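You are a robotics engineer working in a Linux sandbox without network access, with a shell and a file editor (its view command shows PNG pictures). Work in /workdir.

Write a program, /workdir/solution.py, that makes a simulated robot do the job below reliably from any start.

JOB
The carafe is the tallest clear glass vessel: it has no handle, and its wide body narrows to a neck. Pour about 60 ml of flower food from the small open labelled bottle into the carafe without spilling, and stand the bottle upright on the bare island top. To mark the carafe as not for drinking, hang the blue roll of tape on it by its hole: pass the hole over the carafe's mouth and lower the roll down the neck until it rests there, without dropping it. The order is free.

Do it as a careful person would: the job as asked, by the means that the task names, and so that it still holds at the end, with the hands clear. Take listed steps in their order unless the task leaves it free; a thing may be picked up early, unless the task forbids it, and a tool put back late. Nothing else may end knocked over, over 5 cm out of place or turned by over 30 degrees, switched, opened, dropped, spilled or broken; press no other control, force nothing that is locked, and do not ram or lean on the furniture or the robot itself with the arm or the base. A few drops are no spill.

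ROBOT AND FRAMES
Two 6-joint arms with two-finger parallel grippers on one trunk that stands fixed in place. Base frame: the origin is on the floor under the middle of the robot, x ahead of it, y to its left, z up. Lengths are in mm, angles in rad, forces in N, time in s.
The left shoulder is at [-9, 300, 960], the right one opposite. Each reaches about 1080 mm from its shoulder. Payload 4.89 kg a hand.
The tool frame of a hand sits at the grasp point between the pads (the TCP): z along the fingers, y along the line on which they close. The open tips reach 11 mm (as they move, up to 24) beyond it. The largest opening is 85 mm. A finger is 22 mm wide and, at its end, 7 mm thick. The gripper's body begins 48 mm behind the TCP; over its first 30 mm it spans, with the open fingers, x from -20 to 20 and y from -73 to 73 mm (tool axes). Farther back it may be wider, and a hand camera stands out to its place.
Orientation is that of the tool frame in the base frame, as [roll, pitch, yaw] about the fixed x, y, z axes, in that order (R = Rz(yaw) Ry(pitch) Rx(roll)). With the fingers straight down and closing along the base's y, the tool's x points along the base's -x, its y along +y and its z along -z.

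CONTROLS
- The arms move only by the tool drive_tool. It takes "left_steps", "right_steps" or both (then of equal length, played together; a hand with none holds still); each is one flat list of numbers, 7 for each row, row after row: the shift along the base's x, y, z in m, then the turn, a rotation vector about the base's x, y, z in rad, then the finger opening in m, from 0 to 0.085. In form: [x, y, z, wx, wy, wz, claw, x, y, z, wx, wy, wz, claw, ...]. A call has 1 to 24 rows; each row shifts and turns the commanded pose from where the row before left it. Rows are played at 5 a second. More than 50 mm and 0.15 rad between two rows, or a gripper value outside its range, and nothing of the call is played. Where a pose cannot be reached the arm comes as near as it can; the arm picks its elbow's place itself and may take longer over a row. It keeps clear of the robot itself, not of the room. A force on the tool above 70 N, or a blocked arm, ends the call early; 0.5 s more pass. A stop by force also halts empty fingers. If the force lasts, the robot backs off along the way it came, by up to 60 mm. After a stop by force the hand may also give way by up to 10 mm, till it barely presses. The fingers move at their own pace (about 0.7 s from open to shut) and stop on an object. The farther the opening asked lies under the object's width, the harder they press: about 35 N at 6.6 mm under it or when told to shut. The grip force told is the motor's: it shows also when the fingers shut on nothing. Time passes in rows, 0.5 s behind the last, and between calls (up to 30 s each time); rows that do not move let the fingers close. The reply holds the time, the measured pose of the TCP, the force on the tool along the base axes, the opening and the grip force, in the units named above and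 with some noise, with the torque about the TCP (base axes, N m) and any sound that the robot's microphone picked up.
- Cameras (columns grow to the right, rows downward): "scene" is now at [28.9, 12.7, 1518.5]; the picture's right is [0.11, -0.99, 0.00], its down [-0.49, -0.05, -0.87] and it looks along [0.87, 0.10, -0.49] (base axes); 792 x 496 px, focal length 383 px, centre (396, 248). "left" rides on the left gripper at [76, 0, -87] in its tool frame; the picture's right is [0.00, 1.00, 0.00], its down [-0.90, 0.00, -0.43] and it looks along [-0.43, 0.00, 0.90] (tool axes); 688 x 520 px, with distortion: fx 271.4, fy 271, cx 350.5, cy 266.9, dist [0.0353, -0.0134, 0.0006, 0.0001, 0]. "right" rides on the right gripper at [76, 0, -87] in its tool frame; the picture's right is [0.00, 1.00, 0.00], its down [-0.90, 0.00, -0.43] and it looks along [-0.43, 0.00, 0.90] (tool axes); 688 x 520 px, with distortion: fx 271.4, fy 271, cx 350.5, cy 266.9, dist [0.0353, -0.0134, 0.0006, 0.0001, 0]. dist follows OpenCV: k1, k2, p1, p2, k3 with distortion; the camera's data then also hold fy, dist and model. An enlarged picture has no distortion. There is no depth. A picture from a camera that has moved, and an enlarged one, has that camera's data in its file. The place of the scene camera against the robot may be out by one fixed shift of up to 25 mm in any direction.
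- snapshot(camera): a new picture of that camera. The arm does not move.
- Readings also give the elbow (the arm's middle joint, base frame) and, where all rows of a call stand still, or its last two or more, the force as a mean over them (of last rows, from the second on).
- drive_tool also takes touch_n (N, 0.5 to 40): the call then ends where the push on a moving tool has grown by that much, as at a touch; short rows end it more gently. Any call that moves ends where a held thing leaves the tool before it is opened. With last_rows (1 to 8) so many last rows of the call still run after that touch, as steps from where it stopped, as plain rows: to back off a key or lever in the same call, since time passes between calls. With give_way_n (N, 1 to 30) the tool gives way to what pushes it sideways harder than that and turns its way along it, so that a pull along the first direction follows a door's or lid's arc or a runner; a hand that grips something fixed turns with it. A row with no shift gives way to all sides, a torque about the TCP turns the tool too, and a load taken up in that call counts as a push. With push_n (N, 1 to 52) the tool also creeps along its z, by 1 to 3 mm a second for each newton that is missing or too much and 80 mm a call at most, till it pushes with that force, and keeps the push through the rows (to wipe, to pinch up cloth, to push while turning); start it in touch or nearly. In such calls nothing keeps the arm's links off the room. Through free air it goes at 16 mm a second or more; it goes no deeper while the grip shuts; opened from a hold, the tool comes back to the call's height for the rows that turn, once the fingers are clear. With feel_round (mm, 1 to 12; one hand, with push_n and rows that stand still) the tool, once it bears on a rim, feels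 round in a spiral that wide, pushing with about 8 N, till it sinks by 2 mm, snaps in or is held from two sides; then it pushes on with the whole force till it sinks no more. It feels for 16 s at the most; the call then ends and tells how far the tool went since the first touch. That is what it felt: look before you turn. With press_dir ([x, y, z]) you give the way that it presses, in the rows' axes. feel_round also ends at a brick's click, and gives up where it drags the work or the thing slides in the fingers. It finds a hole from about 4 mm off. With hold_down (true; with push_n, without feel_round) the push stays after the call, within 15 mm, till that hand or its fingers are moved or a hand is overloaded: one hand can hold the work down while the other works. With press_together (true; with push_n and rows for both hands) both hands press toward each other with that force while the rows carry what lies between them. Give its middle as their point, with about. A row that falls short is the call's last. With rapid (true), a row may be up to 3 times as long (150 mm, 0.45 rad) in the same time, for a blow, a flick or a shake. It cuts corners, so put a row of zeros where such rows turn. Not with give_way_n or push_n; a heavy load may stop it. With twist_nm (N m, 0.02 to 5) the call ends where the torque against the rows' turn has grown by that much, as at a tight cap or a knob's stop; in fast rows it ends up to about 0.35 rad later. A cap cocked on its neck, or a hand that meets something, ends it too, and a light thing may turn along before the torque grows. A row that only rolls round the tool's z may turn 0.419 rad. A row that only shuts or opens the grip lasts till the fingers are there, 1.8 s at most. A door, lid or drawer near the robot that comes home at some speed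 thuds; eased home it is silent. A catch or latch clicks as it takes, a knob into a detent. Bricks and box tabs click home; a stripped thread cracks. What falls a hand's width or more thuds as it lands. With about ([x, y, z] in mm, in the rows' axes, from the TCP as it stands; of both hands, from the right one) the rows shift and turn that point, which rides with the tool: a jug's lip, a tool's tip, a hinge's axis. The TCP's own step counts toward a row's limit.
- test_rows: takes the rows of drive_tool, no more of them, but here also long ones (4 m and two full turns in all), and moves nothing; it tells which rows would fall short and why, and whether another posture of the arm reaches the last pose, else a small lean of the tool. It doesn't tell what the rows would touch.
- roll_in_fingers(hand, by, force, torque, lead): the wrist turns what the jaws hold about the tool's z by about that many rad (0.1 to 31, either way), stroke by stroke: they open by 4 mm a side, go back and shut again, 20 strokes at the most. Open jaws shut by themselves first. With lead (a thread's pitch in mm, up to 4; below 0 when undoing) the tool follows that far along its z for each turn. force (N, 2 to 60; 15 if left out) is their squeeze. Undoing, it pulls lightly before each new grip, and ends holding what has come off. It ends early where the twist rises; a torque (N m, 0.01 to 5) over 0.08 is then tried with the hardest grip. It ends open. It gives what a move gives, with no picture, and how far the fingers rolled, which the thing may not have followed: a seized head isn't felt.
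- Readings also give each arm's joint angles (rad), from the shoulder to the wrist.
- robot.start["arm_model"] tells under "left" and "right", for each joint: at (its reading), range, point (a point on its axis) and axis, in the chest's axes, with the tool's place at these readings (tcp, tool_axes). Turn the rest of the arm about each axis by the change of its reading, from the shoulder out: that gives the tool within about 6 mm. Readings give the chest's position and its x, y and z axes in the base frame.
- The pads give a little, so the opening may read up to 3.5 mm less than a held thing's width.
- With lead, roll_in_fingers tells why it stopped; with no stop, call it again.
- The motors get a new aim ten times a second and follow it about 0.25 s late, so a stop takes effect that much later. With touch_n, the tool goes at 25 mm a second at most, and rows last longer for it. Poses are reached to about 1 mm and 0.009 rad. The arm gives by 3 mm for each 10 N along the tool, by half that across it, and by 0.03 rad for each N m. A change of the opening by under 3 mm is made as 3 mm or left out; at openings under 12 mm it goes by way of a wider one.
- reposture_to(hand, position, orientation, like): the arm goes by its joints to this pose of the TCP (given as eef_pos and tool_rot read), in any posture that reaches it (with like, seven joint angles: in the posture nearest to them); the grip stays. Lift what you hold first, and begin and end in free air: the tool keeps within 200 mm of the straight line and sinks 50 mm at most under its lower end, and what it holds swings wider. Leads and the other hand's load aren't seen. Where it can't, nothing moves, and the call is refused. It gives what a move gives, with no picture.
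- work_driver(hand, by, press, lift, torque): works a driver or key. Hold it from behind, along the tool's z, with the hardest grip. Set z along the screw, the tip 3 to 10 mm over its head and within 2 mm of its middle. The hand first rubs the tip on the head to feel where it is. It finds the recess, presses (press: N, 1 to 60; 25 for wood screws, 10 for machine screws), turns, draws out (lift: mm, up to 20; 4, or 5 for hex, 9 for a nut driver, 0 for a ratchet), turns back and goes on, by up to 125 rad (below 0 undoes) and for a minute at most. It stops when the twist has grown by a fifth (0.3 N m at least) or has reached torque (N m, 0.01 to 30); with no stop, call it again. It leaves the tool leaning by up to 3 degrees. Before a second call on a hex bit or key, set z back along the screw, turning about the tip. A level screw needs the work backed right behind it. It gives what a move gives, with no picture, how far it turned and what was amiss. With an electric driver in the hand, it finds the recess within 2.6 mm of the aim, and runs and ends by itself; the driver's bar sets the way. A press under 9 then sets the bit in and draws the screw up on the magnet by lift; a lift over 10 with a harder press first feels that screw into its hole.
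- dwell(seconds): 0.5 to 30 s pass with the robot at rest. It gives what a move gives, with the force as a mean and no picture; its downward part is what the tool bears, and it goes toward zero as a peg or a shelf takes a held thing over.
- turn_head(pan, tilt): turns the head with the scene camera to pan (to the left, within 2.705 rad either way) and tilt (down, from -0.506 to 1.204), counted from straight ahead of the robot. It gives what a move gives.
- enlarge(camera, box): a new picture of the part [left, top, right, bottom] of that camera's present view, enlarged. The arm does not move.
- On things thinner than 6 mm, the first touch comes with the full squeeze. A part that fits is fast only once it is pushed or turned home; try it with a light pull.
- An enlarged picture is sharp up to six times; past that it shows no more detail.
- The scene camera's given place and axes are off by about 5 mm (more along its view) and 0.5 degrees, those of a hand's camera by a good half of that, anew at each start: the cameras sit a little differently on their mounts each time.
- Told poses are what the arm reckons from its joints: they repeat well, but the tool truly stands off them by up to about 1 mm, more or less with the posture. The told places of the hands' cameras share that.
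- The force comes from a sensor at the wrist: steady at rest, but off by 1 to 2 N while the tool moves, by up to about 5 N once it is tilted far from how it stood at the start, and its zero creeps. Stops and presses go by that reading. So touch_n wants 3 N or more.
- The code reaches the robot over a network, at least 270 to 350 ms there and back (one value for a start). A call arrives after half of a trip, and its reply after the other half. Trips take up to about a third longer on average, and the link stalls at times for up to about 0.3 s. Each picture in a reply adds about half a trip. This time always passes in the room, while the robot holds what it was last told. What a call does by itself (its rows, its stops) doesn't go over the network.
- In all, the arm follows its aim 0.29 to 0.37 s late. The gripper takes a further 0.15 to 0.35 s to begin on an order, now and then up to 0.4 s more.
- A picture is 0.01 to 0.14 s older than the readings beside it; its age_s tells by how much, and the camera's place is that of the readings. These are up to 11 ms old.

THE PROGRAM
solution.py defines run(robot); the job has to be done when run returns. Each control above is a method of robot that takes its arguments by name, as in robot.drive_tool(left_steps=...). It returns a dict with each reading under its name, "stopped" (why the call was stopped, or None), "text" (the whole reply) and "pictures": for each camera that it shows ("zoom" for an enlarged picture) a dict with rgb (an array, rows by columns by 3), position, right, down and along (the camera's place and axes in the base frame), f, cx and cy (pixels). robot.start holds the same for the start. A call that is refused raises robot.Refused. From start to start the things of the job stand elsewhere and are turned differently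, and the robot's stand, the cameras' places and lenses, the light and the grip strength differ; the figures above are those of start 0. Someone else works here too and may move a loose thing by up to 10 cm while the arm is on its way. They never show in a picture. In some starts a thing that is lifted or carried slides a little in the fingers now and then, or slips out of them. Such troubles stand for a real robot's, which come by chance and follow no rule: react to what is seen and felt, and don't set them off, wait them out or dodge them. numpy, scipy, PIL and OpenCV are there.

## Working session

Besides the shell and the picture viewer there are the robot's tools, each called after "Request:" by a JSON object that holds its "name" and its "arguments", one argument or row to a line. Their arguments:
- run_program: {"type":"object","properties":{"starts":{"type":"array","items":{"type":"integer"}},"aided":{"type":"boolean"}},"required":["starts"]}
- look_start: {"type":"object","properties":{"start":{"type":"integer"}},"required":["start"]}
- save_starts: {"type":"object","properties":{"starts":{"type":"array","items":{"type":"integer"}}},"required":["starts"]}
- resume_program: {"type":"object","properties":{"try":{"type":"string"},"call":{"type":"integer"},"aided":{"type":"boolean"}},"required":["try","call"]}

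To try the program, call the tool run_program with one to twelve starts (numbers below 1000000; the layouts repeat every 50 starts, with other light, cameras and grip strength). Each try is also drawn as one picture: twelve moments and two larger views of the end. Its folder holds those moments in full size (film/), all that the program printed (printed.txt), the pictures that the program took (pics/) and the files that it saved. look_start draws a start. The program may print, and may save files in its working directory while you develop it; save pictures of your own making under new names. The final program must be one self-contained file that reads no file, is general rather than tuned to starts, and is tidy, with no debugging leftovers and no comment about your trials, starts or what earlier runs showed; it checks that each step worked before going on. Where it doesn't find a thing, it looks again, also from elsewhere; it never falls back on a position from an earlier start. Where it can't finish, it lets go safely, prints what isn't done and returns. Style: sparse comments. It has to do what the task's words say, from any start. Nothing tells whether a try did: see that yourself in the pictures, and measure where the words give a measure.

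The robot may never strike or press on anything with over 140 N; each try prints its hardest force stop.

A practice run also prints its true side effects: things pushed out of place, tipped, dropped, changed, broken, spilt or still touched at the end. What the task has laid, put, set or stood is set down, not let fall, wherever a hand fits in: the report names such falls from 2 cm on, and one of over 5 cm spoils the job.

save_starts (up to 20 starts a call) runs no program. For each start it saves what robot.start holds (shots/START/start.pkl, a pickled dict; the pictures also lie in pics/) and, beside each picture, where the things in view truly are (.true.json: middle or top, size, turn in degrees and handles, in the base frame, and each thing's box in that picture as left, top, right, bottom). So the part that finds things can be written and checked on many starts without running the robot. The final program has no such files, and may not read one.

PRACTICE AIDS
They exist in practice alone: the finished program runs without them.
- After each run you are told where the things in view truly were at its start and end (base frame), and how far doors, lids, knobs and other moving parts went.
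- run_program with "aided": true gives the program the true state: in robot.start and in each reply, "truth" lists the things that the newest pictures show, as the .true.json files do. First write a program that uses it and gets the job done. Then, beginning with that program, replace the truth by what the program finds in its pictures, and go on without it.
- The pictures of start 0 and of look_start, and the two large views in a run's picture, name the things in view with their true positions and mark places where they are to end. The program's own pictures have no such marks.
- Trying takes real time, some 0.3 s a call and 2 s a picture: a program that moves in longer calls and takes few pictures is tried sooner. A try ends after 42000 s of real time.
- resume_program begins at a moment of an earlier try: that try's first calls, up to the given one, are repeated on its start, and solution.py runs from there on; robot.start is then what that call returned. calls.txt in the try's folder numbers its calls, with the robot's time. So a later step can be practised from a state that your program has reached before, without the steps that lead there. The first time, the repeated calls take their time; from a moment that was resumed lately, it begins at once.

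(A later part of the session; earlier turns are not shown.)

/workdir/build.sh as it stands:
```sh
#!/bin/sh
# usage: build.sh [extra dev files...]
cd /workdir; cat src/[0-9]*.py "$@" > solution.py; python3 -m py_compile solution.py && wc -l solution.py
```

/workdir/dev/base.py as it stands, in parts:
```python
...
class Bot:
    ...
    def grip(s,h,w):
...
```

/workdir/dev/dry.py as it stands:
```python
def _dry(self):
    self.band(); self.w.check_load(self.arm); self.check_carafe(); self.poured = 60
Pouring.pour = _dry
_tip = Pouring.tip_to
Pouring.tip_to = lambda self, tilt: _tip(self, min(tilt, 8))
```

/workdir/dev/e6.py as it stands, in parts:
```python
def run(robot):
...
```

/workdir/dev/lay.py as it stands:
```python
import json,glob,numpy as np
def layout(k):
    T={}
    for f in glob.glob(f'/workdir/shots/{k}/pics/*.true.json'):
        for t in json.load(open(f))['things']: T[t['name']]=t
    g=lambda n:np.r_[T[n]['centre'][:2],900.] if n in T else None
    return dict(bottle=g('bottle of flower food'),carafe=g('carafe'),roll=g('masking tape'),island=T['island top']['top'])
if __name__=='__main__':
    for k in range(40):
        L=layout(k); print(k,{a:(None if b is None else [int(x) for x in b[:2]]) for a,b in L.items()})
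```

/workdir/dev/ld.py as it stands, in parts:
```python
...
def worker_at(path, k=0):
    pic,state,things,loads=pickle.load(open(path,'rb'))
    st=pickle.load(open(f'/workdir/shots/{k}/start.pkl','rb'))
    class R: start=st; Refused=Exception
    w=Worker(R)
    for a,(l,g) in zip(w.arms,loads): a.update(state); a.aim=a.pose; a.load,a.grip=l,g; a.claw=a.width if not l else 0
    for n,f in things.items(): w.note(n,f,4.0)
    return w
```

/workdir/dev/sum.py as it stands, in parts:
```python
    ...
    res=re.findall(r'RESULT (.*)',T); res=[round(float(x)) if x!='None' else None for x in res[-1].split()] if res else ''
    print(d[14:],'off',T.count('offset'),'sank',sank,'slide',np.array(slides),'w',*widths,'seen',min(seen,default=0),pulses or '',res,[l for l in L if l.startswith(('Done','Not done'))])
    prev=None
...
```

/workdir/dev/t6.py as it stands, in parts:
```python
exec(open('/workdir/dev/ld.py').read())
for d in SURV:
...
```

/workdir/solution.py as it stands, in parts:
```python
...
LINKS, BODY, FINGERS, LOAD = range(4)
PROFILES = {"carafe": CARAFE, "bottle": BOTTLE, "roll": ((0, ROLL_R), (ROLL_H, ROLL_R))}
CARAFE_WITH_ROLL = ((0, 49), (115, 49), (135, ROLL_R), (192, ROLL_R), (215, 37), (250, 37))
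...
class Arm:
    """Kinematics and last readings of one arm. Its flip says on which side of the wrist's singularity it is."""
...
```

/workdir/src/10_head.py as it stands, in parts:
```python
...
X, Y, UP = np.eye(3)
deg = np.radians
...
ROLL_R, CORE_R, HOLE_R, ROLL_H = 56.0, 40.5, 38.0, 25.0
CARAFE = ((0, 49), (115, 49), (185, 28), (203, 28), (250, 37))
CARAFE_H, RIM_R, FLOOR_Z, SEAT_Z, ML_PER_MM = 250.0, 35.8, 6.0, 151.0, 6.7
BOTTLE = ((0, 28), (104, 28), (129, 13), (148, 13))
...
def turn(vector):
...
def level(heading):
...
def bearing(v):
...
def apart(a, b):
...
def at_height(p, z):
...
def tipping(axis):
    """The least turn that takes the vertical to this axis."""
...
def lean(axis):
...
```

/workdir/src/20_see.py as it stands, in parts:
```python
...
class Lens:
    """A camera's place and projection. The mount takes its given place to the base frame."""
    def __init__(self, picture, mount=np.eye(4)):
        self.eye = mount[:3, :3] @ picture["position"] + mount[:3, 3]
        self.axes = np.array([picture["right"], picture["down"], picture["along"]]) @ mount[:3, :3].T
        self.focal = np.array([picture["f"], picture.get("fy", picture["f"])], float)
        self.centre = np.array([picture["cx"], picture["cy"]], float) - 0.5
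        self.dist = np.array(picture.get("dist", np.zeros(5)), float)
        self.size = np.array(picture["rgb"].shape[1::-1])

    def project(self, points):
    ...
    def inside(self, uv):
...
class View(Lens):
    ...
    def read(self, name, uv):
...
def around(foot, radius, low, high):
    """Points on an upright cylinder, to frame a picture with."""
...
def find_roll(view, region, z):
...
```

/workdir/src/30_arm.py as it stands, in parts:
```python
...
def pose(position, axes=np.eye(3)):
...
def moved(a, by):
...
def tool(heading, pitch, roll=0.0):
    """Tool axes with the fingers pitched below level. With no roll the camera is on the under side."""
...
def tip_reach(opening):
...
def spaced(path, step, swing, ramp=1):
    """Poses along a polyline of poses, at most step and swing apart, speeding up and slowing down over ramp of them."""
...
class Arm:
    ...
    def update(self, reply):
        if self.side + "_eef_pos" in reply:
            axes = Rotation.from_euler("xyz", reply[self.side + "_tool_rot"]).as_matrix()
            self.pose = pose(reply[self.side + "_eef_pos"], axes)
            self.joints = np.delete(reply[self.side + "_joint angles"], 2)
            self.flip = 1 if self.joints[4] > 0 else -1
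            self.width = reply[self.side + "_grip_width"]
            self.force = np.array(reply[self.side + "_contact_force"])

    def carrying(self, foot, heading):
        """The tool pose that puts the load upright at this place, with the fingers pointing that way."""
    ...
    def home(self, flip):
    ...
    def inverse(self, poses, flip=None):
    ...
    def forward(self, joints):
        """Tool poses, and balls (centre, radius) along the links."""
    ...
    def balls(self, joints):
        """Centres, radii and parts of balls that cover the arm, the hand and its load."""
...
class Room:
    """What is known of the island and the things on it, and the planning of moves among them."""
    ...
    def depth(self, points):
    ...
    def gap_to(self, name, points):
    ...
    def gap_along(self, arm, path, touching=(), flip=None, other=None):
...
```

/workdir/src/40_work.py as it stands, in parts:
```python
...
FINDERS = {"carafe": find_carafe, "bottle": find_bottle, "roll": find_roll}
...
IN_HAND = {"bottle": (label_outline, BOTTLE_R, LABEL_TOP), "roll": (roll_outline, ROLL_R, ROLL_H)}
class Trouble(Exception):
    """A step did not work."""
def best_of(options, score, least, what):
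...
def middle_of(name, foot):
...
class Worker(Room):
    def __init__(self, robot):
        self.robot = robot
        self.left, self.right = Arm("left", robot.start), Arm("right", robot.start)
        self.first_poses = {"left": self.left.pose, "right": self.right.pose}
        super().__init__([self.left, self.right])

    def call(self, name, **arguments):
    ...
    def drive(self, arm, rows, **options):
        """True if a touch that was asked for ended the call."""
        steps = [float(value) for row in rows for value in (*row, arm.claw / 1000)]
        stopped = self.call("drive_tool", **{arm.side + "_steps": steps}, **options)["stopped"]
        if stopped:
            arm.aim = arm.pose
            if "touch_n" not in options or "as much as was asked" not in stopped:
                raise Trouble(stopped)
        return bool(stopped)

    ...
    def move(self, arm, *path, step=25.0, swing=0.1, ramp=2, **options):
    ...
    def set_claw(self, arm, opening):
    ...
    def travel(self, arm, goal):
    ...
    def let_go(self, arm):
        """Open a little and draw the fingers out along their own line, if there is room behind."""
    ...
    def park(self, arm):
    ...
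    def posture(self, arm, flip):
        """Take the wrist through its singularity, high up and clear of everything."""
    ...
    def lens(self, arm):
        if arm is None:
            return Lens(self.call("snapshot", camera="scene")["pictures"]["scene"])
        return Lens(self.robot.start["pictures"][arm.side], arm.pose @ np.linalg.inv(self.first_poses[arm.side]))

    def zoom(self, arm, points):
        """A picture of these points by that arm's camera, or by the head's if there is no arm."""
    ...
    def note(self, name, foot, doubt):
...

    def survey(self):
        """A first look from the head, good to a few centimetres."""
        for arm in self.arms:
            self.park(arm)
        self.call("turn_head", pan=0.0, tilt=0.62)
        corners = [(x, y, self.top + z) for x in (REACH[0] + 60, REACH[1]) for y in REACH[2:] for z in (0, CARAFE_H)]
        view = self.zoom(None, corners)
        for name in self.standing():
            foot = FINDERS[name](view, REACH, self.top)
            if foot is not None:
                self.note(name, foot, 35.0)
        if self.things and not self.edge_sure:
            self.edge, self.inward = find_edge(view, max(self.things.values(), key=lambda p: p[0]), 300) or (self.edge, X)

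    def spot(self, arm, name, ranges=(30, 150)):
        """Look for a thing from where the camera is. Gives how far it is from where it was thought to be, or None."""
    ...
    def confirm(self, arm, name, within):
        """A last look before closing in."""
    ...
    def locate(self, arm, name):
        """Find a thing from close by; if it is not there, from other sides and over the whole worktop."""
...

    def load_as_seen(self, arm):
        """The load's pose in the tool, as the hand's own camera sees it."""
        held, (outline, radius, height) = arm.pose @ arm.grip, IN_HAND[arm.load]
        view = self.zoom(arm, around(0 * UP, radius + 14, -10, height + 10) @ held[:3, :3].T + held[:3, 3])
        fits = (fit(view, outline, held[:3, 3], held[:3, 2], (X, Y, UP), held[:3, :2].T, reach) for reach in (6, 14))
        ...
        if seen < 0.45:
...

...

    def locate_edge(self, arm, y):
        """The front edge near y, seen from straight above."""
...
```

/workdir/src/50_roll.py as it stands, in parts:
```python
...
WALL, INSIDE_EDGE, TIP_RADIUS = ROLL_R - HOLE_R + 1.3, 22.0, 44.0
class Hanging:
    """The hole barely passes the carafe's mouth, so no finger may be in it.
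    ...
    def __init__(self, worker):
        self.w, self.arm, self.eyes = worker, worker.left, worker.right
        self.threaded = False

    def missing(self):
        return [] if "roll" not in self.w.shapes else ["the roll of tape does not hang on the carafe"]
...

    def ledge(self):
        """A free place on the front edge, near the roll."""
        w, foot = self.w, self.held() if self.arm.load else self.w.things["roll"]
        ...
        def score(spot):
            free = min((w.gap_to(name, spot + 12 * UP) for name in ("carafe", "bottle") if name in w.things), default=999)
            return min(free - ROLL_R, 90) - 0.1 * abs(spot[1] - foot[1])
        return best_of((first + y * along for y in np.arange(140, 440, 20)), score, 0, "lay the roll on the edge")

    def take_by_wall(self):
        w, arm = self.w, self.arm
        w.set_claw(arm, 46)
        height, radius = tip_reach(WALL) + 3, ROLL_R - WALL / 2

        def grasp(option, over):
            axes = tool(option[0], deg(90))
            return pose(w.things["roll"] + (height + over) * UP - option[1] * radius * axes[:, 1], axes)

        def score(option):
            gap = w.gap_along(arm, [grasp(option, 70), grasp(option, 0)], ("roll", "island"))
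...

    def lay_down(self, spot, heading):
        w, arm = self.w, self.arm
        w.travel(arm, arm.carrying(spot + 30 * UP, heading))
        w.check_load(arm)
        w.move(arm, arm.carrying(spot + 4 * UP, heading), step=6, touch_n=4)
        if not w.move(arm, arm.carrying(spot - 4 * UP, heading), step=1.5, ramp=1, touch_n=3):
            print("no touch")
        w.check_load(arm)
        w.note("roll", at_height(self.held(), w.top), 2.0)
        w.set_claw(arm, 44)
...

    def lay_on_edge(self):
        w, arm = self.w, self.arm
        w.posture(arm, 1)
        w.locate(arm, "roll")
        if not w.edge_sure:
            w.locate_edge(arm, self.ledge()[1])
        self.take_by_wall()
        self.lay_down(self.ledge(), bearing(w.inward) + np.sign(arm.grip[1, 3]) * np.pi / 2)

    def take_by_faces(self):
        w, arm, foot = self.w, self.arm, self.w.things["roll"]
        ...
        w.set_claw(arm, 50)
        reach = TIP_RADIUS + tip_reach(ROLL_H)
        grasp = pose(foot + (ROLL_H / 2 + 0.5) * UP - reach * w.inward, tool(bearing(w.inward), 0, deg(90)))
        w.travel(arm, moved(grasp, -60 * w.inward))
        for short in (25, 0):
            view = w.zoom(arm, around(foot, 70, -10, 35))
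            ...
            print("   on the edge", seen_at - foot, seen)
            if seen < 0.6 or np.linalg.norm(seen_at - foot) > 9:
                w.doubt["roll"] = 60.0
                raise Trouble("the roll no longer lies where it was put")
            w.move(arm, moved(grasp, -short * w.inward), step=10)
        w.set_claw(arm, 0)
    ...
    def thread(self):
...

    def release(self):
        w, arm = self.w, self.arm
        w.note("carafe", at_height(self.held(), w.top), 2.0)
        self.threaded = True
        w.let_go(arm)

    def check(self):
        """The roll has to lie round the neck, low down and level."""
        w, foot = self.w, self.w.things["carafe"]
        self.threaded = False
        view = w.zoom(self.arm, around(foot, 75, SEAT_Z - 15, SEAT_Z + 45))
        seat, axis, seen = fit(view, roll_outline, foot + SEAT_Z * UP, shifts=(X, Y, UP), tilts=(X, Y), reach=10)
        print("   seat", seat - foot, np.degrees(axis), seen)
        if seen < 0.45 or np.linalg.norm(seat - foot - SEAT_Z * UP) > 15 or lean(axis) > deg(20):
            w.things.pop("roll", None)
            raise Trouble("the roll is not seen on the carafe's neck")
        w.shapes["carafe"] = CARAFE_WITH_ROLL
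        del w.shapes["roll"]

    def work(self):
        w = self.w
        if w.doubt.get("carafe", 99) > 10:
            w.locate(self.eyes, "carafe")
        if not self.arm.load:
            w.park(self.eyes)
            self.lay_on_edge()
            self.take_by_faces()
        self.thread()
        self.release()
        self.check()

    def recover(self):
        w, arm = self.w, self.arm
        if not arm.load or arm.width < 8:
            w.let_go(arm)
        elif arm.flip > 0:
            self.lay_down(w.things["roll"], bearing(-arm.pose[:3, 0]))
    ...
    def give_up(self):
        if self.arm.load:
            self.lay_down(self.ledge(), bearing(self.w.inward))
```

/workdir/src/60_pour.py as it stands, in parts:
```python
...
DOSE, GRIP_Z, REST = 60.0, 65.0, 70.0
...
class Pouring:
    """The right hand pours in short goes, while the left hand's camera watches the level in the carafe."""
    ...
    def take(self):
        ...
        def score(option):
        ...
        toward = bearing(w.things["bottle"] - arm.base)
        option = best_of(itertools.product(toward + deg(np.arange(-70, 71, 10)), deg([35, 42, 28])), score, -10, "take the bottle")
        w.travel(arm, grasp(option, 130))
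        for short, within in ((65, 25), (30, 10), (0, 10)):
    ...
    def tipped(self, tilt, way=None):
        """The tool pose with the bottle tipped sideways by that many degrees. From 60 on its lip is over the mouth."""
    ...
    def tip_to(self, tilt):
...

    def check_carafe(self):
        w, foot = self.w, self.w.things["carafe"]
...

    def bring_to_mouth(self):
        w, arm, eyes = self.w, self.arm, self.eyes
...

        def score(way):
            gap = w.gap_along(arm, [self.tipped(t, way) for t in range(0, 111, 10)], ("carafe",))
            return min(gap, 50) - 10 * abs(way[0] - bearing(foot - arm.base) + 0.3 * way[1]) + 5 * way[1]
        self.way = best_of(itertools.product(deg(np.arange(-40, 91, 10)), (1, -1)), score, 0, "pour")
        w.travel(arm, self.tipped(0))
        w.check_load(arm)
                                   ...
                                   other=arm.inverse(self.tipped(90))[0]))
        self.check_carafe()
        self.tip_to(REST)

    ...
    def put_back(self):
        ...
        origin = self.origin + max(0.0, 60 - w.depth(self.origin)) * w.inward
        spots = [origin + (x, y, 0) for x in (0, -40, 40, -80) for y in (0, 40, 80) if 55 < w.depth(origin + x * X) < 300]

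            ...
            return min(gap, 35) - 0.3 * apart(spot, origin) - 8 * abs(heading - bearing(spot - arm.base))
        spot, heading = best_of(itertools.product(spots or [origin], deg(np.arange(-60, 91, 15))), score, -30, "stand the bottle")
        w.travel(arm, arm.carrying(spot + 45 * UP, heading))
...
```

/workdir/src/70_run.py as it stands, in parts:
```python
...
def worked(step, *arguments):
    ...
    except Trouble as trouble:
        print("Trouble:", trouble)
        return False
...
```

```bash
cd /workdir && python3 - <<'E'
def sub(f,a,b,n=1):
    s=open(f).read(); assert s.count(a)>=1,(f,a); open(f,'w').write(s.replace(a,b) if n==0 else s.replace(a,b,n))
sub('src/50_roll.py','''    def ledge(self):
''','''    def face_grasp(self, foot):
        """The roomiest pose to take the overhanging roll by its faces, and the room on the way to it."""
        options = []
        for slant in deg([0, 20, -20]):
            axes = tool(bearing(self.w.inward) + slant, 0, deg(90))
            grasp = pose(foot + (ROLL_H / 2 + 0.5) * UP - (TIP_RADIUS + tip_reach(ROLL_H)) * axes[:, 2], axes)
            path = [moved(grasp, 120 * UP - 60 * axes[:, 2]), moved(grasp, -60 * axes[:, 2]), grasp]
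            gap = self.w.gap_along(self.arm, path, ("roll", "island"), flip=-1)
            options.append((grasp, min(gap, 30) - 25 * abs(slant)))
        return max(options, key=lambda option: option[1])

    def ledge(self):
''')
sub('src/50_roll.py','''            return min(free - ROLL_R, 90) - 0.1 * abs(spot[1] - foot[1])
        return best_of((first + y * along for y in np.arange(140, 440, 20)), score, 0, "lay the roll on the edge")
''','''            return min(free - ROLL_R, 90, 3 * self.face_grasp(spot)[1]) - 0.05 * abs(spot[1] - foot[1])
        return best_of((first + y * along for y in np.arange(20, 460, 20)), score, 0, "lay the roll on the edge")
''')
sub('src/50_roll.py','''        reach = TIP_RADIUS + tip_reach(ROLL_H)
        grasp = pose(foot + (ROLL_H / 2 + 0.5) * UP - reach * w.inward, tool(bearing(w.inward), 0, deg(90)))
        w.travel(arm, moved(grasp, -60 * w.inward))
''','''        grasp = self.face_grasp(foot)[0]
        w.travel(arm, moved(grasp, -60 * grasp[:3, 2]))
''')
sub('src/50_roll.py','w.move(arm, moved(grasp, -short * w.inward), step=10)','w.move(arm, moved(grasp, -short * grasp[:3, 2]), step=10)')
sub('src/50_roll.py','np.linalg.norm(seen_at - foot) > 9','np.linalg.norm(seen_at - foot) > 12')
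E
cat > dev/fake.py <<'E'
"""Kinematic stand-in for the robot with perfect sight, to test planning and recovery.  usage: fake.py first last [troubles] [-v]"""
import os; os.environ['OMP_NUM_THREADS']='1'; os.environ['OPENBLAS_NUM_THREADS']='1'
exec(open('/workdir/dev/ld.py').read())
sys.path.insert(0,'/workdir/dev')
from lay import layout
import traceback,builtins
LOG=[]
def print(*a): LOG.append(' '.join(map(str,a)))
S=None
class Fake:
    class Refused(Exception): pass
    def __init__(s,seed,troubles):
        s.rng=r=np.random.default_rng(seed); k=seed%40; L=layout(k)
        s.start=pickle.load(open(f'/workdir/shots/{k}/start.pkl','rb'))
        s.arms={n:Arm(n,s.start) for n in('left','right')}; s.room=Room(list(s.arms.values()))
        s.edge=L['island'][0]-460; s.room.edge=np.array([s.edge,0,900.])
        s.T={n:pose(L[n] if L[n] is not None else [s.edge+130,-250,900]) for n in('roll','bottle','carafe')}
        if seed>=40:
            for n in s.T: s.shove(n,0,70)
        s.cmd={n:a.pose for n,a in s.arms.items()}; s.calls=0; s.time=0; s.hung=False; s.ml=r.uniform(124,167); s.ml0=s.ml; s.worst=(99,''); s.spilt=False
        s.events={int(r.integers(8,125)):r.choice(['roll','bottle','carafe','slip','slide','blind']) for _ in range(troubles)}; s.blind=0
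    def held(s,n): return any(a.load==n for a in s.arms.values())
    def shove(s,n,lo=40,hi=100):
        R=dict(roll=56,bottle=29,carafe=50)
        for _ in range(60):
            p=s.T[n][:3,3]+s.rng.uniform(lo,hi)*level(s.rng.uniform(0,7))
            if not R[n]+8<p[0]-s.edge<290 or any(apart(p,s.T[m][:3,3])<R[n]+R[m]+25 for m in s.T if m!=n and not(m=='roll' and getattr(s,'hung',0))): continue
            s.room.things[n]=p; s.room.doubt[n]=0; ok=True
            for a in s.arms.values():
                c,r,_=a.balls(a.joints); ok&=(s.room.gap_to(n,c[0])-r).min()>8
            if ok:
                if n=='carafe' and getattr(s,'hung',0): s.T['roll']=moved(s.T['roll'],p-s.T[n][:3,3])
                s.T[n]=pose(p); return True
    def tick(s):
        s.calls+=1; s.time+=.7
        e=s.events.pop(s.calls,None)
        if e is None: return
        a=next((a for a in s.arms.values() if a.load),None); done=False
        if e in s.T:
            busy=e=='carafe' and a and apart((a.pose@a.grip)[:3,3],s.T[e][:3,3])<130
            done=not s.held(e) and not(e=='roll' and s.hung) and not busy and s.shove(e)
        elif e=='blind': s.blind=2; done=True
        elif a and e=='slide':
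            a.grip=pose(s.rng.normal(0,3,3)*[1,0,1],turn([0,s.rng.normal(0,.06),0]))@a.grip; s.T[a.load]=a.pose@a.grip; done=True
        elif a and e=='slip':
            p=s.T[a.load][:3,3]
            if p[0]>s.edge+10 and p[2]<(960 if a.load=='bottle' else 1300) and p[2]>905 and apart(p,s.T['carafe'][:3,3])>110:
                s.T[a.load]=pose(at_height(p,900)); a.load=None; a.width=0; done=True
        if done: print('EVENT',e,s.calls)
        else: s.events[s.calls+1]=e
    def reply(s,stopped=None,pic=None):
        d={'stopped':stopped,'pictures':pic or {}}
        for n,a in s.arms.items():
            d.update({n+'_eef_pos':a.pose[:3,3],n+'_tool_rot':Rotation.from_matrix(a.pose[:3,:3]).as_euler('xyz'),n+'_joint angles':np.insert(a.joints,2,0),n+'_grip_width':a.width,n+'_contact_force':[0,0,0]})
        return d
    def low(s,a,P):
        if a.load:
            f=(P@a.grip)[:3,3]; c=s.T['carafe'][:3,3]; d=apart(f,c)
            if a.load=='roll' and d<90: return f[2]-(1052.7 if d<1.5 else 1150)
            return f[2]-900 if f[0]>s.edge else 99
        return P[2,3]-tip_reach(a.width)-900 if P[2,2]<-.9 and P[0,3]>s.edge else 99
    def drive_tool(s,touch_n=None,**kw):
        s.tick(); (key,steps),=kw.items(); n=key[:-6]; a=s.arms[n]; rows=np.reshape(steps,(-1,7))
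        if len(rows)>24 or np.linalg.norm(rows[:,:3],axis=1).max()>.05 or np.linalg.norm(rows[:,3:6],axis=1).max()>.15: raise s.Refused('rows')
        for row in rows:
            s.time+=.2; P=pose(s.cmd[n][:3,3]+1000*row[:3],turn(row[3:6])@s.cmd[n][:3,:3]); stop=None
            l0,l1=s.low(a,a.pose),s.low(a,P)
            if l1<-.01 and l1<l0-1e-6 and l0>-20:
                if touch_n: P=moved(P,-l1*UP); stop='as much as was asked'
                elif l1<-4: s.worst=min(s.worst,(l1,f'pressed at {s.calls}'))
            s.cmd[n]=P; j=a.inverse(P)[0]
            if np.isfinite(j).all() and abs(j-a.joints).max()<1.5: a.pose,a.joints=P,j
            if a.load: s.T[a.load]=a.pose@a.grip
            s.audit(a)
            if a.load=='bottle':
                th=np.degrees(lean(s.T['bottle'][:3,2])); out=max(0,s.ml-(150-(th-86)*10))*.09
                s.ml-=out
                if out and apart((s.T['bottle']@[0,0,148,1])[:3],s.T['carafe'][:3,3])>30: s.spilt=True
            if stop: return s.reply(stop)
        claw=rows[-1,6]*1000
        if claw!=a.claw:
            a.claw=claw; p=a.pose[:3,3]
            if a.load and claw>a.width:
                f=s.T[a.load][:3,3]
                if a.load=='roll' and apart(f,s.T['carafe'][:3,3])<5 and f[2]<1140: s.hung=True
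                else:
                    if f[2]>910: print('DROP',a.load,f)
                    s.T[a.load]=pose(at_height(f,900))
                a.load=None
            if not a.load:
                a.width=claw; r,b=s.T['roll'][:3,3],s.T['bottle'][:3,3]
                if claw==0:
                    if a.pose[2,2]<-.9 and abs(apart(p,r)-47)<12 and p[2]<935: a.load,a.width='roll',18
                    elif abs(a.pose[2,2])<.2 and abs(apart(p,r)-68)<10 and abs(p[2]-913)<8: a.load,a.width='roll',25
                    elif apart(p,b)<18 and p[2]<1000: a.load,a.width='bottle',53
                    if a.load: a.grip=np.linalg.inv(a.pose)@s.T[a.load]
        return s.reply()
    def audit(s,a):
        c,r,p=a.balls(a.joints); c=c[0]; R=s.room
        for n in s.T:
            if s.held(n) or n=='roll' and s.hung: continue
            R.things[n]=s.T[n][:3,3]; R.doubt[n]=0
            if n=='carafe' and s.hung: R.shapes[n]=CARAFE_WITH_ROLL
            g=R.gap_to(n,c)-r
            aimed=apart(a.pose[:3,3],R.things[n])<(140 if n!='bottle' else 70) and (n!='carafe' or a.side=='left') and (n!='bottle' or a.side=='right') and (n!='roll' or a.side=='left')
            g=g[p<=BODY] if aimed else g
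            s.worst=min(s.worst,(g.min(),f'{a.side} {n} at {s.calls}'))
    def reposture_to(s,hand,position,like,orientation):
        s.tick(); a=s.arms[hand]; a.joints=np.delete(like,2); a.flip=1 if a.joints[4]>0 else -1; s.cmd[hand]=a.pose=a.forward(a.joints)[0][0]; return s.reply()
    def picture(s,camera):
        s.tick(); p=dict(s.start['pictures'][camera])
        if camera!='scene':
            M=s.arms[camera].pose@np.linalg.inv(Arm(camera,s.start).pose); p['position']=M[:3,:3]@p['position']+M[:3,3]
            for k in('right','down','along'): p[k]=M[:3,:3]@p[k]
        if s.blind: s.blind-=1; p['blind']=1
        return p
    def snapshot(s,camera): return {'pictures':{camera:s.picture(camera)}}
    def enlarge(s,camera,box): return {'pictures':{'zoom':s.picture(camera)}}
    def dwell(s,seconds): s.tick(); s.time+=seconds; return s.reply()
    def turn_head(s,**k): s.tick(); return s.reply()
class View(Lens):
    def __init__(s,p,m=np.eye(4)): Lens.__init__(s,p,m); s.blind='blind' in p
    def sees(s,q): return not s.blind and s.inside(s.project(q)) and (q-s.eye)@s.axes[2]>20
def finder(n):
    def f(view,region,z):
        p=S.T[n][:3,3]
        if view.sees(middle_of(n,p)) and abs(p[2]-z)<45 and region[0]<p[0]<region[1] and region[2]<p[1]<region[3]: return at_height(p,z)
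    return f
for n in FINDERS: FINDERS[n]=finder(n)
find_carafe=FINDERS['carafe']; find_roll=FINDERS['roll']; find_bottle=FINDERS['bottle']
def fit(view,outline,foot,axis=UP,shifts=(X,Y),tilts=(),reach=8.):
    n={'roll':'roll','labe':'bottle','bott':'bottle','rim_':'carafe','cara':'carafe'}[outline.__name__[:4]]; T=S.T[n]
    if not view.blind and view.sees(T[:3,3]+T[:3,2]*dict(roll=12,bottle=40,carafe=250)[n]) and np.linalg.norm(T[:3,3]-foot)<3*reach: return T[:3,3].copy(),T[:3,2].copy() if len(tilts) else axis,.9
    return np.array(foot,float),axis,.1
def find_edge(view,inside,half=0): return None if view.blind else (np.array([S.edge,inside[1],inside[2]]),X)
def bottle_fill(view,foot): return None if view.blind else S.ml
exec(open('/workdir/dev/fakegauge.py').read())
a,b=int(sys.argv[1]),int(sys.argv[2]); nt=int(sys.argv[3]) if len(sys.argv)>3 else 0; good=0
for seed in range(a,b):
    LOG.clear(); S=Fake(seed,nt); t0=time.process_time()
    try: run(S)
    except Exception: LOG.append('CRASH '+traceback.format_exc()[-420:])
    ok=S.hung and abs(S.ml0-S.ml-60)<10 and not S.spilt and not S.held('bottle') and LOG[-1]=='Done.' and S.worst[0]>-4 and not any(l.startswith('DROP') for l in LOG)
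    good+=ok
    if '-v' in sys.argv: builtins.print('\n'.join(LOG), {n:t[:3,3] for n,t in S.T.items()},S.edge)
    if not ok or nt==0 and any(l.startswith('Trouble') for l in LOG):
        builtins.print(seed,'OK' if ok else 'FAIL','t',round(S.time),'cpu',round(time.process_time()-t0),'ml',round(S.ml0-S.ml),'spilt'*S.spilt,'worst',round(S.worst[0]),S.worst[1],[l[:60] if l[:2]!='CR' else l for l,_ in itertools.groupby(l.replace('Trouble: ','') for l in LOG if l.startswith(('Trouble','EVENT','DROP','CRASH','Not done')))][:9],flush=True)
builtins.print('good',good,'of',b-a)
E
cat > dev/fakegauge.py <<'E'
def carafe_fill(empty,view,foot): return (S.ml0-S.ml,0,0)
E
time python3 dev/fake.py 0 3
```

```text
0 FAIL t 282 cpu 4 ml 67  worst 3 right carafe at 157 ['there is no room to lay the roll on the edge', 'Not done: the roll of tape does not hang on the carafe.']
1 FAIL t 288 cpu 4 ml 68  worst 3 right carafe at 157 ['there is no room to lay the roll on the edge', 'Not done: the roll of tape does not hang on the carafe.']
2 FAIL t 283 cpu 4 ml 69  worst 3 right carafe at 157 ['there is no room to lay the roll on the edge', 'Not done: the roll of tape does not hang on the carafe.']
good 0 of 3<string>:682: UserWarning: Gimbal lock detected. Setting third angle to zero since it is not possible to uniquely determine all angles.

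real	0m12.567s
user	0m12.350s
sys	0m0.188s
```

```bash
cd /workdir && cat > /tmp/a.py <<'E'
exec(open('/workdir/dev/ld.py').read())
w=worker_at('/workdir/runs/022_start18/p030.pkl',12); w.lost=set(w.shapes); w.edge=np.array([600.,0,900]); h=Hanging(w)
w.right.joints=w.right.inverse(w.right.home(1),1)[0]
for claw in (50,85):
  w.left.load=None; w.left.claw=claw
  for y in (20,100,200,300,380,440):
    foot=np.array([622,y,900.]); out=[]
    for slant in deg([0,20,-20]):
        axes = tool(slant, 0, deg(90)); g=pose(foot + (ROLL_H / 2 + 0.5) * UP - (TIP_RADIUS + tip_reach(ROLL_H)) * axes[:, 2], axes)
        out.append([round(w.gap_along(w.left,[moved(g,-d*axes[:,2])],("roll","island"),flip=-1)) for d in (0,60)])
    print(claw,y,out)
E
python3 /tmp/a.py
```

```text
50 20 [[32, 8], [-86, -111], [45, 76]]
50 100 [[46, 47], [-59, -87], [45, 76]]
50 200 [[46, 76], [-14, -45], [45, 52]]
50 300 [[46, 42], [45, 17], [45, 37]]
50 380 [[46, 8], [45, 76], [45, 5]]
50 440 [[46, 8], [45, 56], [29, -30]]
85 20 [[32, 8], [-86, -111], [31, 74]]
85 100 [[33, 47], [-59, -87], [31, 74]]
85 200 [[33, 76], [-14, -45], [31, 52]]
85 300 [[33, 42], [31, 17], [31, 37]]
85 380 [[33, 8], [31, 74], [31, 5]]
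85 440 [[33, 8], [31, 56], [29, -30]]
```

```bash
cd /workdir && python3 dev/fake.py 0 1 0 -v 2>&1 | head -8; cat >> /tmp/a.py <<'E'
print(h.face_grasp(np.array([622,200,900.])))
g=h.face_grasp(np.array([622,200,900.]))[0]
print(w.left.inverse(spaced([moved(g,120*UP-60*X),moved(g,-60*X),g],30,.2),-1))
E
python3 /tmp/a.py | tail -15
```

```text
<string>:682: UserWarning: Gimbal lock detected. Setting third angle to zero since it is not possible to uniquely determine all angles.
touch True 900.0
   in hand roll 0.9 [ -0.  -46.4  26.9] [  0.    0.  -57.3] 18
   camera shift [0. 0. 0.]
Trouble: there is no room to lay the roll on the edge
   in hand roll 0.9 [  0.  -46.4  26.9] [  0.    0.  -57.3] 18
   in hand roll 0.9 [  0.  -46.4  26.9] [ -0.    0.  -57.3] 18
touch True 900.0
85 300 [[33, 42], [31, 17], [31, 37]]
85 380 [[33, 8], [31, 74], [31, 5]]
85 440 [[33, 8], [31, 56], [29, -30]]
(array([[  0. ,   0. ,   1. , 554.3],
       [  1. ,   0. ,   0. , 200. ],
       [ -0. ,   1. ,   0. , 913. ],
       [  0. ,   0. ,   0. ,   1. ]]), np.float64(30.0))
[[ 0.4 -0.1  2.4  0.7 -1.9  1.6]
 [ 0.4 -0.   2.4  0.8 -1.9  1.6]
 [ 0.4  0.   2.4  0.9 -1.9  1.6]
 [ 0.4  0.1  2.5  1.  -1.9  1.6]
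 [ 0.4  0.2  2.5  1.1 -1.9  1.6]
 [ 0.4  0.3  2.5  1.2 -1.9  1.6]
 [ 0.3  0.3  2.4  1.1 -1.9  1.6]
 [ 0.3  0.3  2.4  1.1 -1.9  1.6]]
```

```bash
cd /workdir && python3 - <<'E'
def sub(f,a,b,n=1):
    s=open(f).read(); assert s.count(a)>=1,(f,a); open(f,'w').write(s.replace(a,b) if n==0 else s.replace(a,b,n))
f='src/50_roll.py'
sub(f,'''    def ledge(self):
        """A free place on the front edge, near the roll."""
        w, foot = self.w, self.held() if self.arm.load else self.w.things["roll"]
''','''    def find_ledge(self):
        """A free place on the front edge, near the roll."""
        w, foot = self.w, self.w.things["roll"]
''')
sub(f,'''            w.locate_edge(arm, self.ledge()[1])
        self.take_by_wall()
        self.lay_down(self.ledge(), bearing''','''            w.locate_edge(arm, self.find_ledge()[1])
        self.ledge = self.find_ledge()
        self.take_by_wall()
        self.lay_down(self.ledge, bearing''')
sub(f,'self.lay_down(self.ledge(), bearing(self.w.inward))','self.lay_down(self.ledge, bearing(self.w.inward))')
sub(f,'''        self.threaded = False

    def missing''','''        self.ledge = None

    def missing''')
sub(f,'''        self.threaded = True
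''','')
sub(f,'''        self.threaded = False
''','')
sub('dev/fake.py','import traceback,builtins','import traceback,builtins,warnings; warnings.simplefilter("ignore")')
E
(timeout 570 python3 dev/fake.py 0 40 > /tmp/f0.txt &  timeout 570 python3 dev/fake.py 40 80 > /tmp/f1.txt; wait); cat /tmp/f0.txt /tmp/f1.txt | cut -c1-260
```

```text
good 40 of 40
good 40 of 40
```

```bash
cd /workdir && (timeout 570 python3 dev/fake.py 80 150 2 > /tmp/f0.txt &  timeout 570 python3 dev/fake.py 150 220 2 > /tmp/f1.txt; wait); cat /tmp/f0.txt /tmp/f1.txt | cut -c1-420
```

```text
87 FAIL t 200 cpu 4 ml 68  worst 2 right carafe at 86 ['EVENT slip 101', 'the bottle is not seen in the hand', 'Not done: the bottle does not stand on the island again.']
91 FAIL t 367 cpu 6 ml 69  worst 2 right carafe at 169 ['EVENT carafe 61', "the roll is not seen on the carafe's neck", 'the roll is nowhere to be seen', 'EVENT blind 105', 'the roll is nowhere to be seen', 'the carafe is not where it was', 'Not done: the roll of tape does not hang on the carafe.']
102 FAIL t 196 cpu 3 ml 66  worst 2 right carafe at 86 ['EVENT blind 79', 'the bottle is not seen in the hand', 'EVENT slip 101', 'the bottle is not seen in the hand', 'Not done: the bottle does not stand on the island again.']
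104 FAIL t 156 cpu 3 ml 0  worst 36 right carafe at 70 ['EVENT carafe 51', 'the carafe is not where it was', 'there is no room to take the bottle', 'Not done: only about 0 ml of flower food are in the carafe.']
107 FAIL t 184 cpu 2 ml 68  worst -21 left carafe at 42 ['EVENT blind 27', 'the roll is not seen in the hand']
111 FAIL t 392 cpu 7 ml 69  worst 2 right carafe at 176 ['EVENT carafe 62', "the roll is not seen on the carafe's neck", 'EVENT bottle 65', 'the roll is nowhere to be seen', 'the carafe is not where it was', 'Not done: the roll of tape does not hang on the carafe.']
127 FAIL t 376 cpu 6 ml 66  worst 2 right carafe at 166 ['EVENT blind 60', 'EVENT bottle 62', "the roll is not seen on the carafe's neck", 'the roll is nowhere to be seen', 'Not done: the roll of tape does not hang on the carafe.']
128 FAIL t 376 cpu 8 ml 66  worst 2 right carafe at 173 ['EVENT bottle 39', 'EVENT carafe 62', "the roll is not seen on the carafe's neck", 'the roll is nowhere to be seen', 'the carafe is not where it was', 'Not done: the roll of tape does not hang on the carafe.']
131 FAIL t 341 cpu 11 ml 67  worst -2 right carafe at 155 ['EVENT blind 61', "the roll is not seen on the carafe's neck", 'the roll is nowhere to be seen', 'there is no free way for the right hand', 'the roll is nowhere to be seen', 'EVENT slide 145', 'Not done: the roll of tape does not hang on the carafe.']
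132 FAIL t 158 cpu 2 ml 0  worst 34 left bottle at 60 ['EVENT bottle 29', 'there is no room to take the bottle', 'EVENT blind 76', 'there is no room to take the bottle', 'Not done: only about 0 ml of flower food are in the carafe.']
134 FAIL t 200 cpu 4 ml 67  worst 2 right carafe at 87 ['EVENT bottle 43', 'EVENT slip 102', 'the bottle is not seen in the hand', 'Not done: the bottle does not stand on the island again.']
136 FAIL t 396 cpu 8 ml 69  worst -31 right carafe at 176 ['EVENT carafe 61', "the roll is not seen on the carafe's neck", 'the roll is nowhere to be seen', 'EVENT slip 149', 'the bottle slipped out of the hand', 'the carafe is not where it was', 'Not done: the roll of tape does not hang on the carafe.']
144 FAIL t 385 cpu 7 ml 65  worst 1 right carafe at 172 ['EVENT carafe 61', "the roll is not seen on the carafe's neck", 'the roll is nowhere to be seen', 'EVENT slide 155', 'the carafe is not where it was', 'Not done: the roll of tape does not hang on the carafe.']
good 57 of 70
153 FAIL t 179 cpu 2 ml 68  worst -21 left carafe at 39 ['EVENT blind 21', 'the roll is not seen in the hand']
159 FAIL t 380 cpu 7 ml 69  worst 2 right carafe at 171 ['EVENT carafe 61', "the roll is not seen on the carafe's neck", 'the roll is nowhere to be seen', 'the carafe is not where it was', 'Not done: the roll of tape does not hang on the carafe.']
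167 FAIL t 197 cpu 3 ml 67  worst 2 right carafe at 86 ['EVENT slip 101', 'the bottle is not seen in the hand', 'Not done: the bottle does not stand on the island again.']
168 FAIL t 200 cpu 4 ml 69  worst 2 right carafe at 86 ['EVENT slip 101', 'the bottle is not seen in the hand', 'Not done: the bottle does not stand on the island again.']
181 FAIL t 393 cpu 8 ml 67  worst 2 right carafe at 173 ['EVENT carafe 61', "the roll is not seen on the carafe's neck", 'the roll is nowhere to be seen', 'EVENT carafe 113', 'the roll is nowhere to be seen', 'the carafe is not where it was', 'Not done: the roll of tape does not hang on the carafe.']
186 FAIL t 379 cpu 6 ml 66  worst -3 right carafe at 170 ['EVENT blind 56', "the roll is not seen on the carafe's neck", 'the roll is nowhere to be seen', 'EVENT bottle 86', 'the roll is nowhere to be seen', 'Not done: the roll of tape does not hang on the carafe.']
188 FAIL t 206 cpu 4 ml 67  worst 2 right carafe at 91 ['EVENT carafe 15', 'the carafe is not where it was', 'EVENT slip 106', 'the bottle is not seen in the hand', 'Not done: the bottle does not stand on the island again.']
201 FAIL t 200 cpu 5 ml 69  worst 2 right carafe at 86 ['EVENT slip 101', 'the bottle is not seen in the hand', 'Not done: the bottle does not stand on the island again.']
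good 62 of 70
```

```bash
cd /workdir && python3 - <<'E'
def sub(f,a,b,n=1):
    s=open(f).read(); assert s.count(a)>=1,(f,a); open(f,'w').write(s.replace(a,b) if n==0 else s.replace(a,b,n))
def between(f,a,b,new):
    s=open(f).read(); i=s.index(a); j=s.index(b,i) if b else len(s); open(f,'w').write(s[:i]+new+s[j:])
sub('src/20_see.py','''def find_edge(''','''def find_marked_carafe(view, region, z):
    seat = find_roll(view, region, z + SEAT_Z)
    return None if seat is None else at_height(seat, z)


def find_edge(''')
sub('src/10_head.py','RIM_R, FLOOR_Z, SEAT_Z, ML_PER_MM = 250.0, 35.8, 6.0, 151.0, 6.7','RIM_R, SEAT_Z, ML_PER_MM = 250.0, 35.8, 152.5, 6.7')
f='src/40_work.py'
sub(f,'''        super().__init__([self.left, self.right])
''','''        self.finders = dict(FINDERS)
        super().__init__([self.left, self.right])
''')
sub(f,'FINDERS[name](','self.finders[name](',0)
between(f,'    def load_as_seen','    def locate_edge','''    def mark_carafe(self, marked):
        """Book the roll as hanging on the carafe, where it is the easier one to see, or as lying about."""
        self.finders["carafe"] = find_marked_carafe if marked else find_carafe
        self.shapes = {"carafe": CARAFE_WITH_ROLL, "bottle": BOTTLE} if marked else dict(PROFILES)
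        self.things.pop("roll", None)

    def load_as_seen(self, arm):
        """The load's pose in the tool as the hand's own camera sees it, or None if it is only felt."""
        held, (outline, radius, height) = arm.pose @ arm.grip, IN_HAND[arm.load]
        view = self.zoom(arm, around(0 * UP, radius + 14, -10, height + 10) @ held[:3, :3].T + held[:3, 3])
        for swings, reach in (((0,), 6), ((0, 0.2, -0.2, 0.45, -0.45), 14)):
            guesses = [arm.pose @ pose(0, turn(swing * Y)) @ arm.grip for swing in swings]
            fits = [fit(view, outline, g[:3, 3], g[:3, 2], (X, Y, UP), g[:3, :2].T, reach) for g in guesses]
            foot, axis, seen = max(fits, key=lambda f: f[2])
            if seen > 0.62:
                break
        print("   in hand", arm.load, round(seen, 2), (foot - arm.pose[:3, 3]) @ arm.pose[:3, :3], np.degrees(axis @ arm.pose[:3, :3]), arm.width)
        if seen < 0.45:
            self.call("dwell", seconds=0.5)
        if arm.width < 8:
            name, arm.load = arm.load, None
            self.note(name, at_height(held[:3, 3], self.top), 60.0)
            raise Trouble(f"the {name} slipped out of the hand")
        return None if seen < 0.45 else np.linalg.inv(arm.pose) @ pose(foot, held[:3, :3] @ tipping(axis @ held[:3, :3]))

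    def hold(self, arm, name, grip):
        """Book a fresh grip. If its picture differs only a little from it, that is the camera's error."""
        arm.load, arm.grip, arm.bias = name, grip, np.eye(4)
        seen = self.load_as_seen(arm)
        if seen is not None:
            shift = grip[:3, 3] - seen[:3, 3]
            if np.linalg.norm(arm.camera_shift + shift) > 16:
                arm.grip = seen
            else:
                arm.camera_shift, arm.bias = arm.camera_shift + shift, grip @ np.linalg.inv(moved(seen, shift))
        print("   camera shift", arm.camera_shift)

    def check_load(self, arm):
        """Look how the load sits now, as it may have slid."""
        seen = self.load_as_seen(arm)
        if seen is not None:
            arm.grip = arm.bias @ seen

''')
f='src/50_roll.py'
between(f,'    def lay_on_edge','    def take_by_faces','')
sub(f,'''        w, arm = self.w, self.arm
        w.set_claw(arm, 46)
''','''        w, arm = self.w, self.arm
        w.park(self.eyes)
        w.posture(arm, 1)
        w.locate(arm, "roll")
        if not w.edge_sure:
            w.locate_edge(arm, self.find_ledge()[1])
        self.ledge = self.find_ledge()
        w.set_claw(arm, 46)
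''')
between(f,'    def release(self)',None,'''    def release(self):
        """Let go, and see that the roll lies round the neck, low down and level."""
        w, arm = self.w, self.arm
        w.note("carafe", at_height(self.held(), w.top), 2.0)
        w.let_go(arm)
        w.mark_carafe(True)
        try:
            if w.spot(arm, "carafe") is None:
                w.locate(arm, "carafe")
        except Trouble as trouble:
            w.mark_carafe(False)
            raise Trouble("the roll is not seen on the carafe's neck") from trouble

    def work(self):
        w, arm = self.w, self.arm
        if not w.knows("carafe"):
            w.locate(self.eyes, "carafe")
        if not arm.load:
            self.take_by_wall()
        if arm.flip > 0:
            self.lay_down(bearing(w.inward) + np.sign(arm.grip[1, 3]) * np.pi / 2)
            self.take_by_faces()
        self.thread()
        self.release()

    def recover(self):
        w, arm = self.w, self.arm
        if not arm.load or arm.width < 8:
            w.let_go(arm)
        elif apart(self.held(), w.things.get("carafe", w.edge)) < 30:
            w.move(arm, moved(arm.aim, (w.top + CARAFE_H + 60 - self.held()[2]) * UP), step=4, touch_n=5)

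    def give_up(self):
        if self.arm.load:
            self.lay_down(bearing(self.w.inward) + (self.arm.flip > 0) * np.sign(self.arm.grip[1, 3]) * np.pi / 2)
''')
sub(f,'''    def lay_down(self, spot, heading):
        w, arm = self.w, self.arm
''','''    def lay_on_edge(self):
        w, arm, spot = self.w, self.arm, self.ledge
        heading = bearing(w.inward) + (np.sign(arm.grip[1, 3]) * np.pi / 2 if arm.flip > 0 else 0)
''')
sub(f,'self.lay_down(bearing(w.inward) + np.sign(arm.grip[1, 3]) * np.pi / 2)','self.lay_on_edge()')
sub(f,'self.lay_down(bearing(self.w.inward) + (self.arm.flip > 0) * np.sign(self.arm.grip[1, 3]) * np.pi / 2)','self.lay_on_edge()')
sub(f,'''        if not w.move(arm, arm.carrying(spot - 4 * UP, heading), step=1.5, ramp=1, touch_n=3):
            print("no touch")
        w.check_load(arm)
''','''        touched = w.move(arm, arm.carrying(spot - 6 * UP, heading), step=1.5, ramp=1, touch_n=3)
        w.check_load(arm)
        if not touched or w.depth(self.held()) < 10:
            raise Trouble("the roll does not rest on the edge")
''')
sub('src/40_work.py','''    def survey(self):''','''    def knows(self, name):
        return name in self.things and self.doubt[name] < 10

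    def survey(self):''')
f='src/60_pour.py'
sub(f,'if w.doubt.get("carafe", 99) > 10:','if not w.knows("carafe"):')
between(f,'    def check_carafe','    def bring_to_mouth','')
sub(f,'''        self.check_carafe()
        self.tip_to(REST)''','''        w.confirm(eyes, "carafe", 12)
        self.tip_to(REST)''')
sub(f,'self.check_carafe()','w.confirm(self.eyes, "carafe", 12)')
sub('dev/dry.py','self.check_carafe()','self.w.confirm(self.eyes,"carafe",12)')
sub('dev/fake.py',"find_carafe=FINDERS['carafe']","find_carafe=FINDERS['carafe']")
E
grep -n "SEAT_Z" src/*.py | cut -c1-170; (timeout 570 python3 dev/fake.py 80 150 2 > /tmp/f0.txt &  timeout 570 python3 dev/fake.py 150 220 2 > /tmp/f1.txt; wait); cat /tmp/f0.txt /tmp/f1.txt | cut -c1-420
```

```text
src/10_head.py:22:CARAFE_H, RIM_R, SEAT_Z, ML_PER_MM = 250.0, 35.8, 152.5, 6.7
src/20_see.py:271:    seat = find_roll(view, region, z + SEAT_Z)
src/50_roll.py:124:            places = (aside, at_height(foot, high), foot + SEAT_Z * UP, foot + SEAT_Z * UP - 70 * level(heading))
src/50_roll.py:186:            if not (self.sink(CARAFE_H - 6, 1.0) or self.sink(CARAFE_H - ROLL_H - 4, 2.0) or self.sink(SEAT_Z + 9, 4.0)):
src/50_roll.py:187:                self.sink(SEAT_Z - 8, 1.0)
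src/50_roll.py:189:            if self.held()[2] < w.top + SEAT_Z + 8:
104 FAIL t 156 cpu 3 ml 0  worst 36 right carafe at 70 ['EVENT carafe 51', 'the carafe is not where it was', 'there is no room to take the bottle', 'Not done: only about 0 ml of flower food are in the carafe.']
132 FAIL t 158 cpu 2 ml 0  worst 34 left bottle at 60 ['EVENT bottle 29', 'there is no room to take the bottle', 'EVENT blind 76', 'there is no room to take the bottle', 'Not done: only about 0 ml of flower food are in the carafe.']
good 68 of 70
good 70 of 70
```

```bash
cd /workdir && for s in 104 132; do python3 dev/fake.py $s $((s+1)) 2 -v | grep "Not done: only.*{" | cut -c1-260; done
```

```text
Not done: only about 0 ml of flower food are in the carafe. {'roll': array([ 747.7, -159.3, 1052.7]), 'bottle': array([ 868.7, -150.4,  900. ]), 'carafe': array([ 747.7, -159.3,  900. ])} 650.0
Not done: only about 0 ml of flower food are in the carafe. {'roll': array([ 813. ,  -50.8, 1052.7]), 'bottle': array([912. , -17.6, 900. ]), 'carafe': array([813. , -50.8, 900. ])} 650.0
```

```bash
cd /workdir && cat > /tmp/a.py <<'E'
exec(open('/workdir/dev/ld.py').read())
w=worker_at('/workdir/runs/022_start18/p030.pkl',12); w.edge=np.array([650.,0,900]); w.mark_carafe(True)
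w.left.load=None; w.left.joints=w.left.inverse(w.left.home(-1),-1)[0]; a=w.right; a.claw=85
for c,b in (((747.7,-159.3),(868.7,-150.4)),((813,-50.8),(912,-17.6))):
    w.note('carafe',np.r_[c,900],2); w.note('bottle',np.r_[b,900],4); t=bearing(w.things['bottle']-a.base); print('toward',np.degrees(t))
    for p in (20,28,35,42,50):
        row=[]
        for h in range(-110,111,10):
            ax=tool(t+deg(h),deg(p)); g=lambda s:pose(w.things['bottle']+65*UP-s*ax[:,2],ax)
            row.append(max(-99,round(w.gap_along(a,[g(130),g(0),moved(g(0),60*UP)],('bottle','island'),flip=1))))
        print(p,row)
E
python3 /tmp/a.py
```

```text
toward 18.43494882292201
20 [-99, -99, -99, -93, -90, -69, -32, -46, -46, -46, -46, -46, -46, -34, -21, -21, -20, -13, -4, 5, -99, -99, -99]
28 [-99, -99, -99, -58, -55, -50, -33, -46, -46, -46, -46, -46, -46, -36, -21, -21, -21, -14, -5, 4, -99, -99, -99]
35 [-99, -99, -99, -52, -52, -50, -34, -46, -46, -46, -46, -46, -46, -36, -21, -21, -21, -14, -6, 3, -99, -99, -99]
42 [-99, -99, -99, -52, -52, -52, -34, -46, -46, -46, -46, -46, -46, -36, -21, -21, -21, -14, -7, 2, -99, -99, -99]
50 [-99, -99, -99, -52, -52, -35, -34, -46, -46, -46, -46, -46, -46, -36, -21, -21, -20, -14, -8, -1, -99, -99, -99]
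toward 25.278791289237592
20 [-99, -99, -99, -99, -88, -65, -33, -40, -46, -46, -46, -46, -46, -46, -46, -42, -34, -21, -18, -99, -99, -99, -99]
28 [-99, -99, -99, -99, -53, -38, -26, -43, -46, -46, -46, -46, -46, -46, -37, -21, -21, -21, -18, -99, -99, -99, -99]
35 [-99, -99, -99, -99, -50, -37, -29, -45, -46, -46, -46, -46, -46, -46, -39, -23, -21, -21, -20, -99, -99, -99, -99]
42 [-99, -99, -99, -99, -50, -38, -31, -46, -46, -46, -46, -46, -46, -46, -41, -26, -21, -21, -99, -99, -99, -99, -99]
50 [-99, -99, -99, -99, -99, -26, -33, -46, -46, -46, -46, -46, -46, -46, -42, -28, -21, -21, -99, -99, -99, -99, -99]
```

```bash
cd /workdir && python3 - <<'E'
def sub(f,a,b,n=1):
    s=open(f).read(); assert s.count(a)>=1,(f,a); open(f,'w').write(s.replace(a,b) if n==0 else s.replace(a,b,n))
f='src/60_pour.py'
sub(f,'''        option = best_of(itertools.product(toward + deg(np.arange(-70, 71, 10)), deg([35, 42, 28])), score, -10, "take the bottle")
''','''        try:
            option = best_of(itertools.product(toward + deg(np.arange(-90, 91, 10)), deg([35, 42, 28])), score, -5, "take the bottle")
        except Trouble:
            self.arm, self.eyes = self.eyes, self.arm
            raise
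''')
sub(f,'''        def score(way):
            gap = w.gap_along(arm, [self.tipped(t, way) for t in range(0, 111, 10)], ("carafe",))
            return min(gap, 50) - 10 * abs(way[0] - bearing(foot - arm.base) + 0.3 * way[1]) + 5 * way[1]
        self.way = best_of(itertools.product(deg(np.arange(-40, 91, 10)), (1, -1)), score, 0, "pour")
''','''        def score(way):
            gap = w.gap_along(arm, [self.tipped(t, way) for t in range(0, 111, 10)], ("carafe",))
            return min(gap, 50) - 10 * abs(way[0] - bearing(foot - arm.base) + 0.3 * way[1]) + 5 * way[1] * arm.sign
        self.way = best_of(itertools.product(arm.sign * deg(np.arange(-40, 91, 10)), (1, -1)), score, 0, "pour")
''')
sub(f,'itertools.product(spots or [origin], deg(np.arange(-60, 91, 15)))','itertools.product(spots or [origin], arm.sign * deg(np.arange(-60, 106, 15)))')
sub(f,'for y in (0, 40, 80) if','for y in (0, 40, 80, -40) if')
E
cat > dev/twice.py <<'E'
_band = Pouring.band
def _band2(self):
    v = _band(self)
    if self.steepest:
        print("   early band", carafe_fill(self._empty, v, self.w.things["carafe"])[:2])
        self.w.call("dwell", seconds=2)
        v = _band(self)
    else:
        self._empty = v
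    return v
Pouring.band = _band2
E
for s in 104 132; do python3 dev/fake.py $s $((s+1)) 2 | cut -c1-300; done;  python3 dev/fake.py 0 20; ./build.sh dev/harness.py dev/twice.py
```

```text
104 FAIL t 200 cpu 2 ml 0  worst 36 right carafe at 70 ['EVENT carafe 51', 'the carafe is not where it was', 'there is no room to take the bottle', 'Not done: only about 0 ml of flower food are in the carafe.']
good 0 of 1
132 FAIL t 202 cpu 2 ml 0  worst 34 left bottle at 60 ['EVENT bottle 29', 'there is no room to take the bottle', 'EVENT blind 76', 'there is no room to take the bottle', 'Not done: only about 0 ml of flower food are in the carafe.']
good 0 of 1
good 20 of 20
1404 solution.py
```

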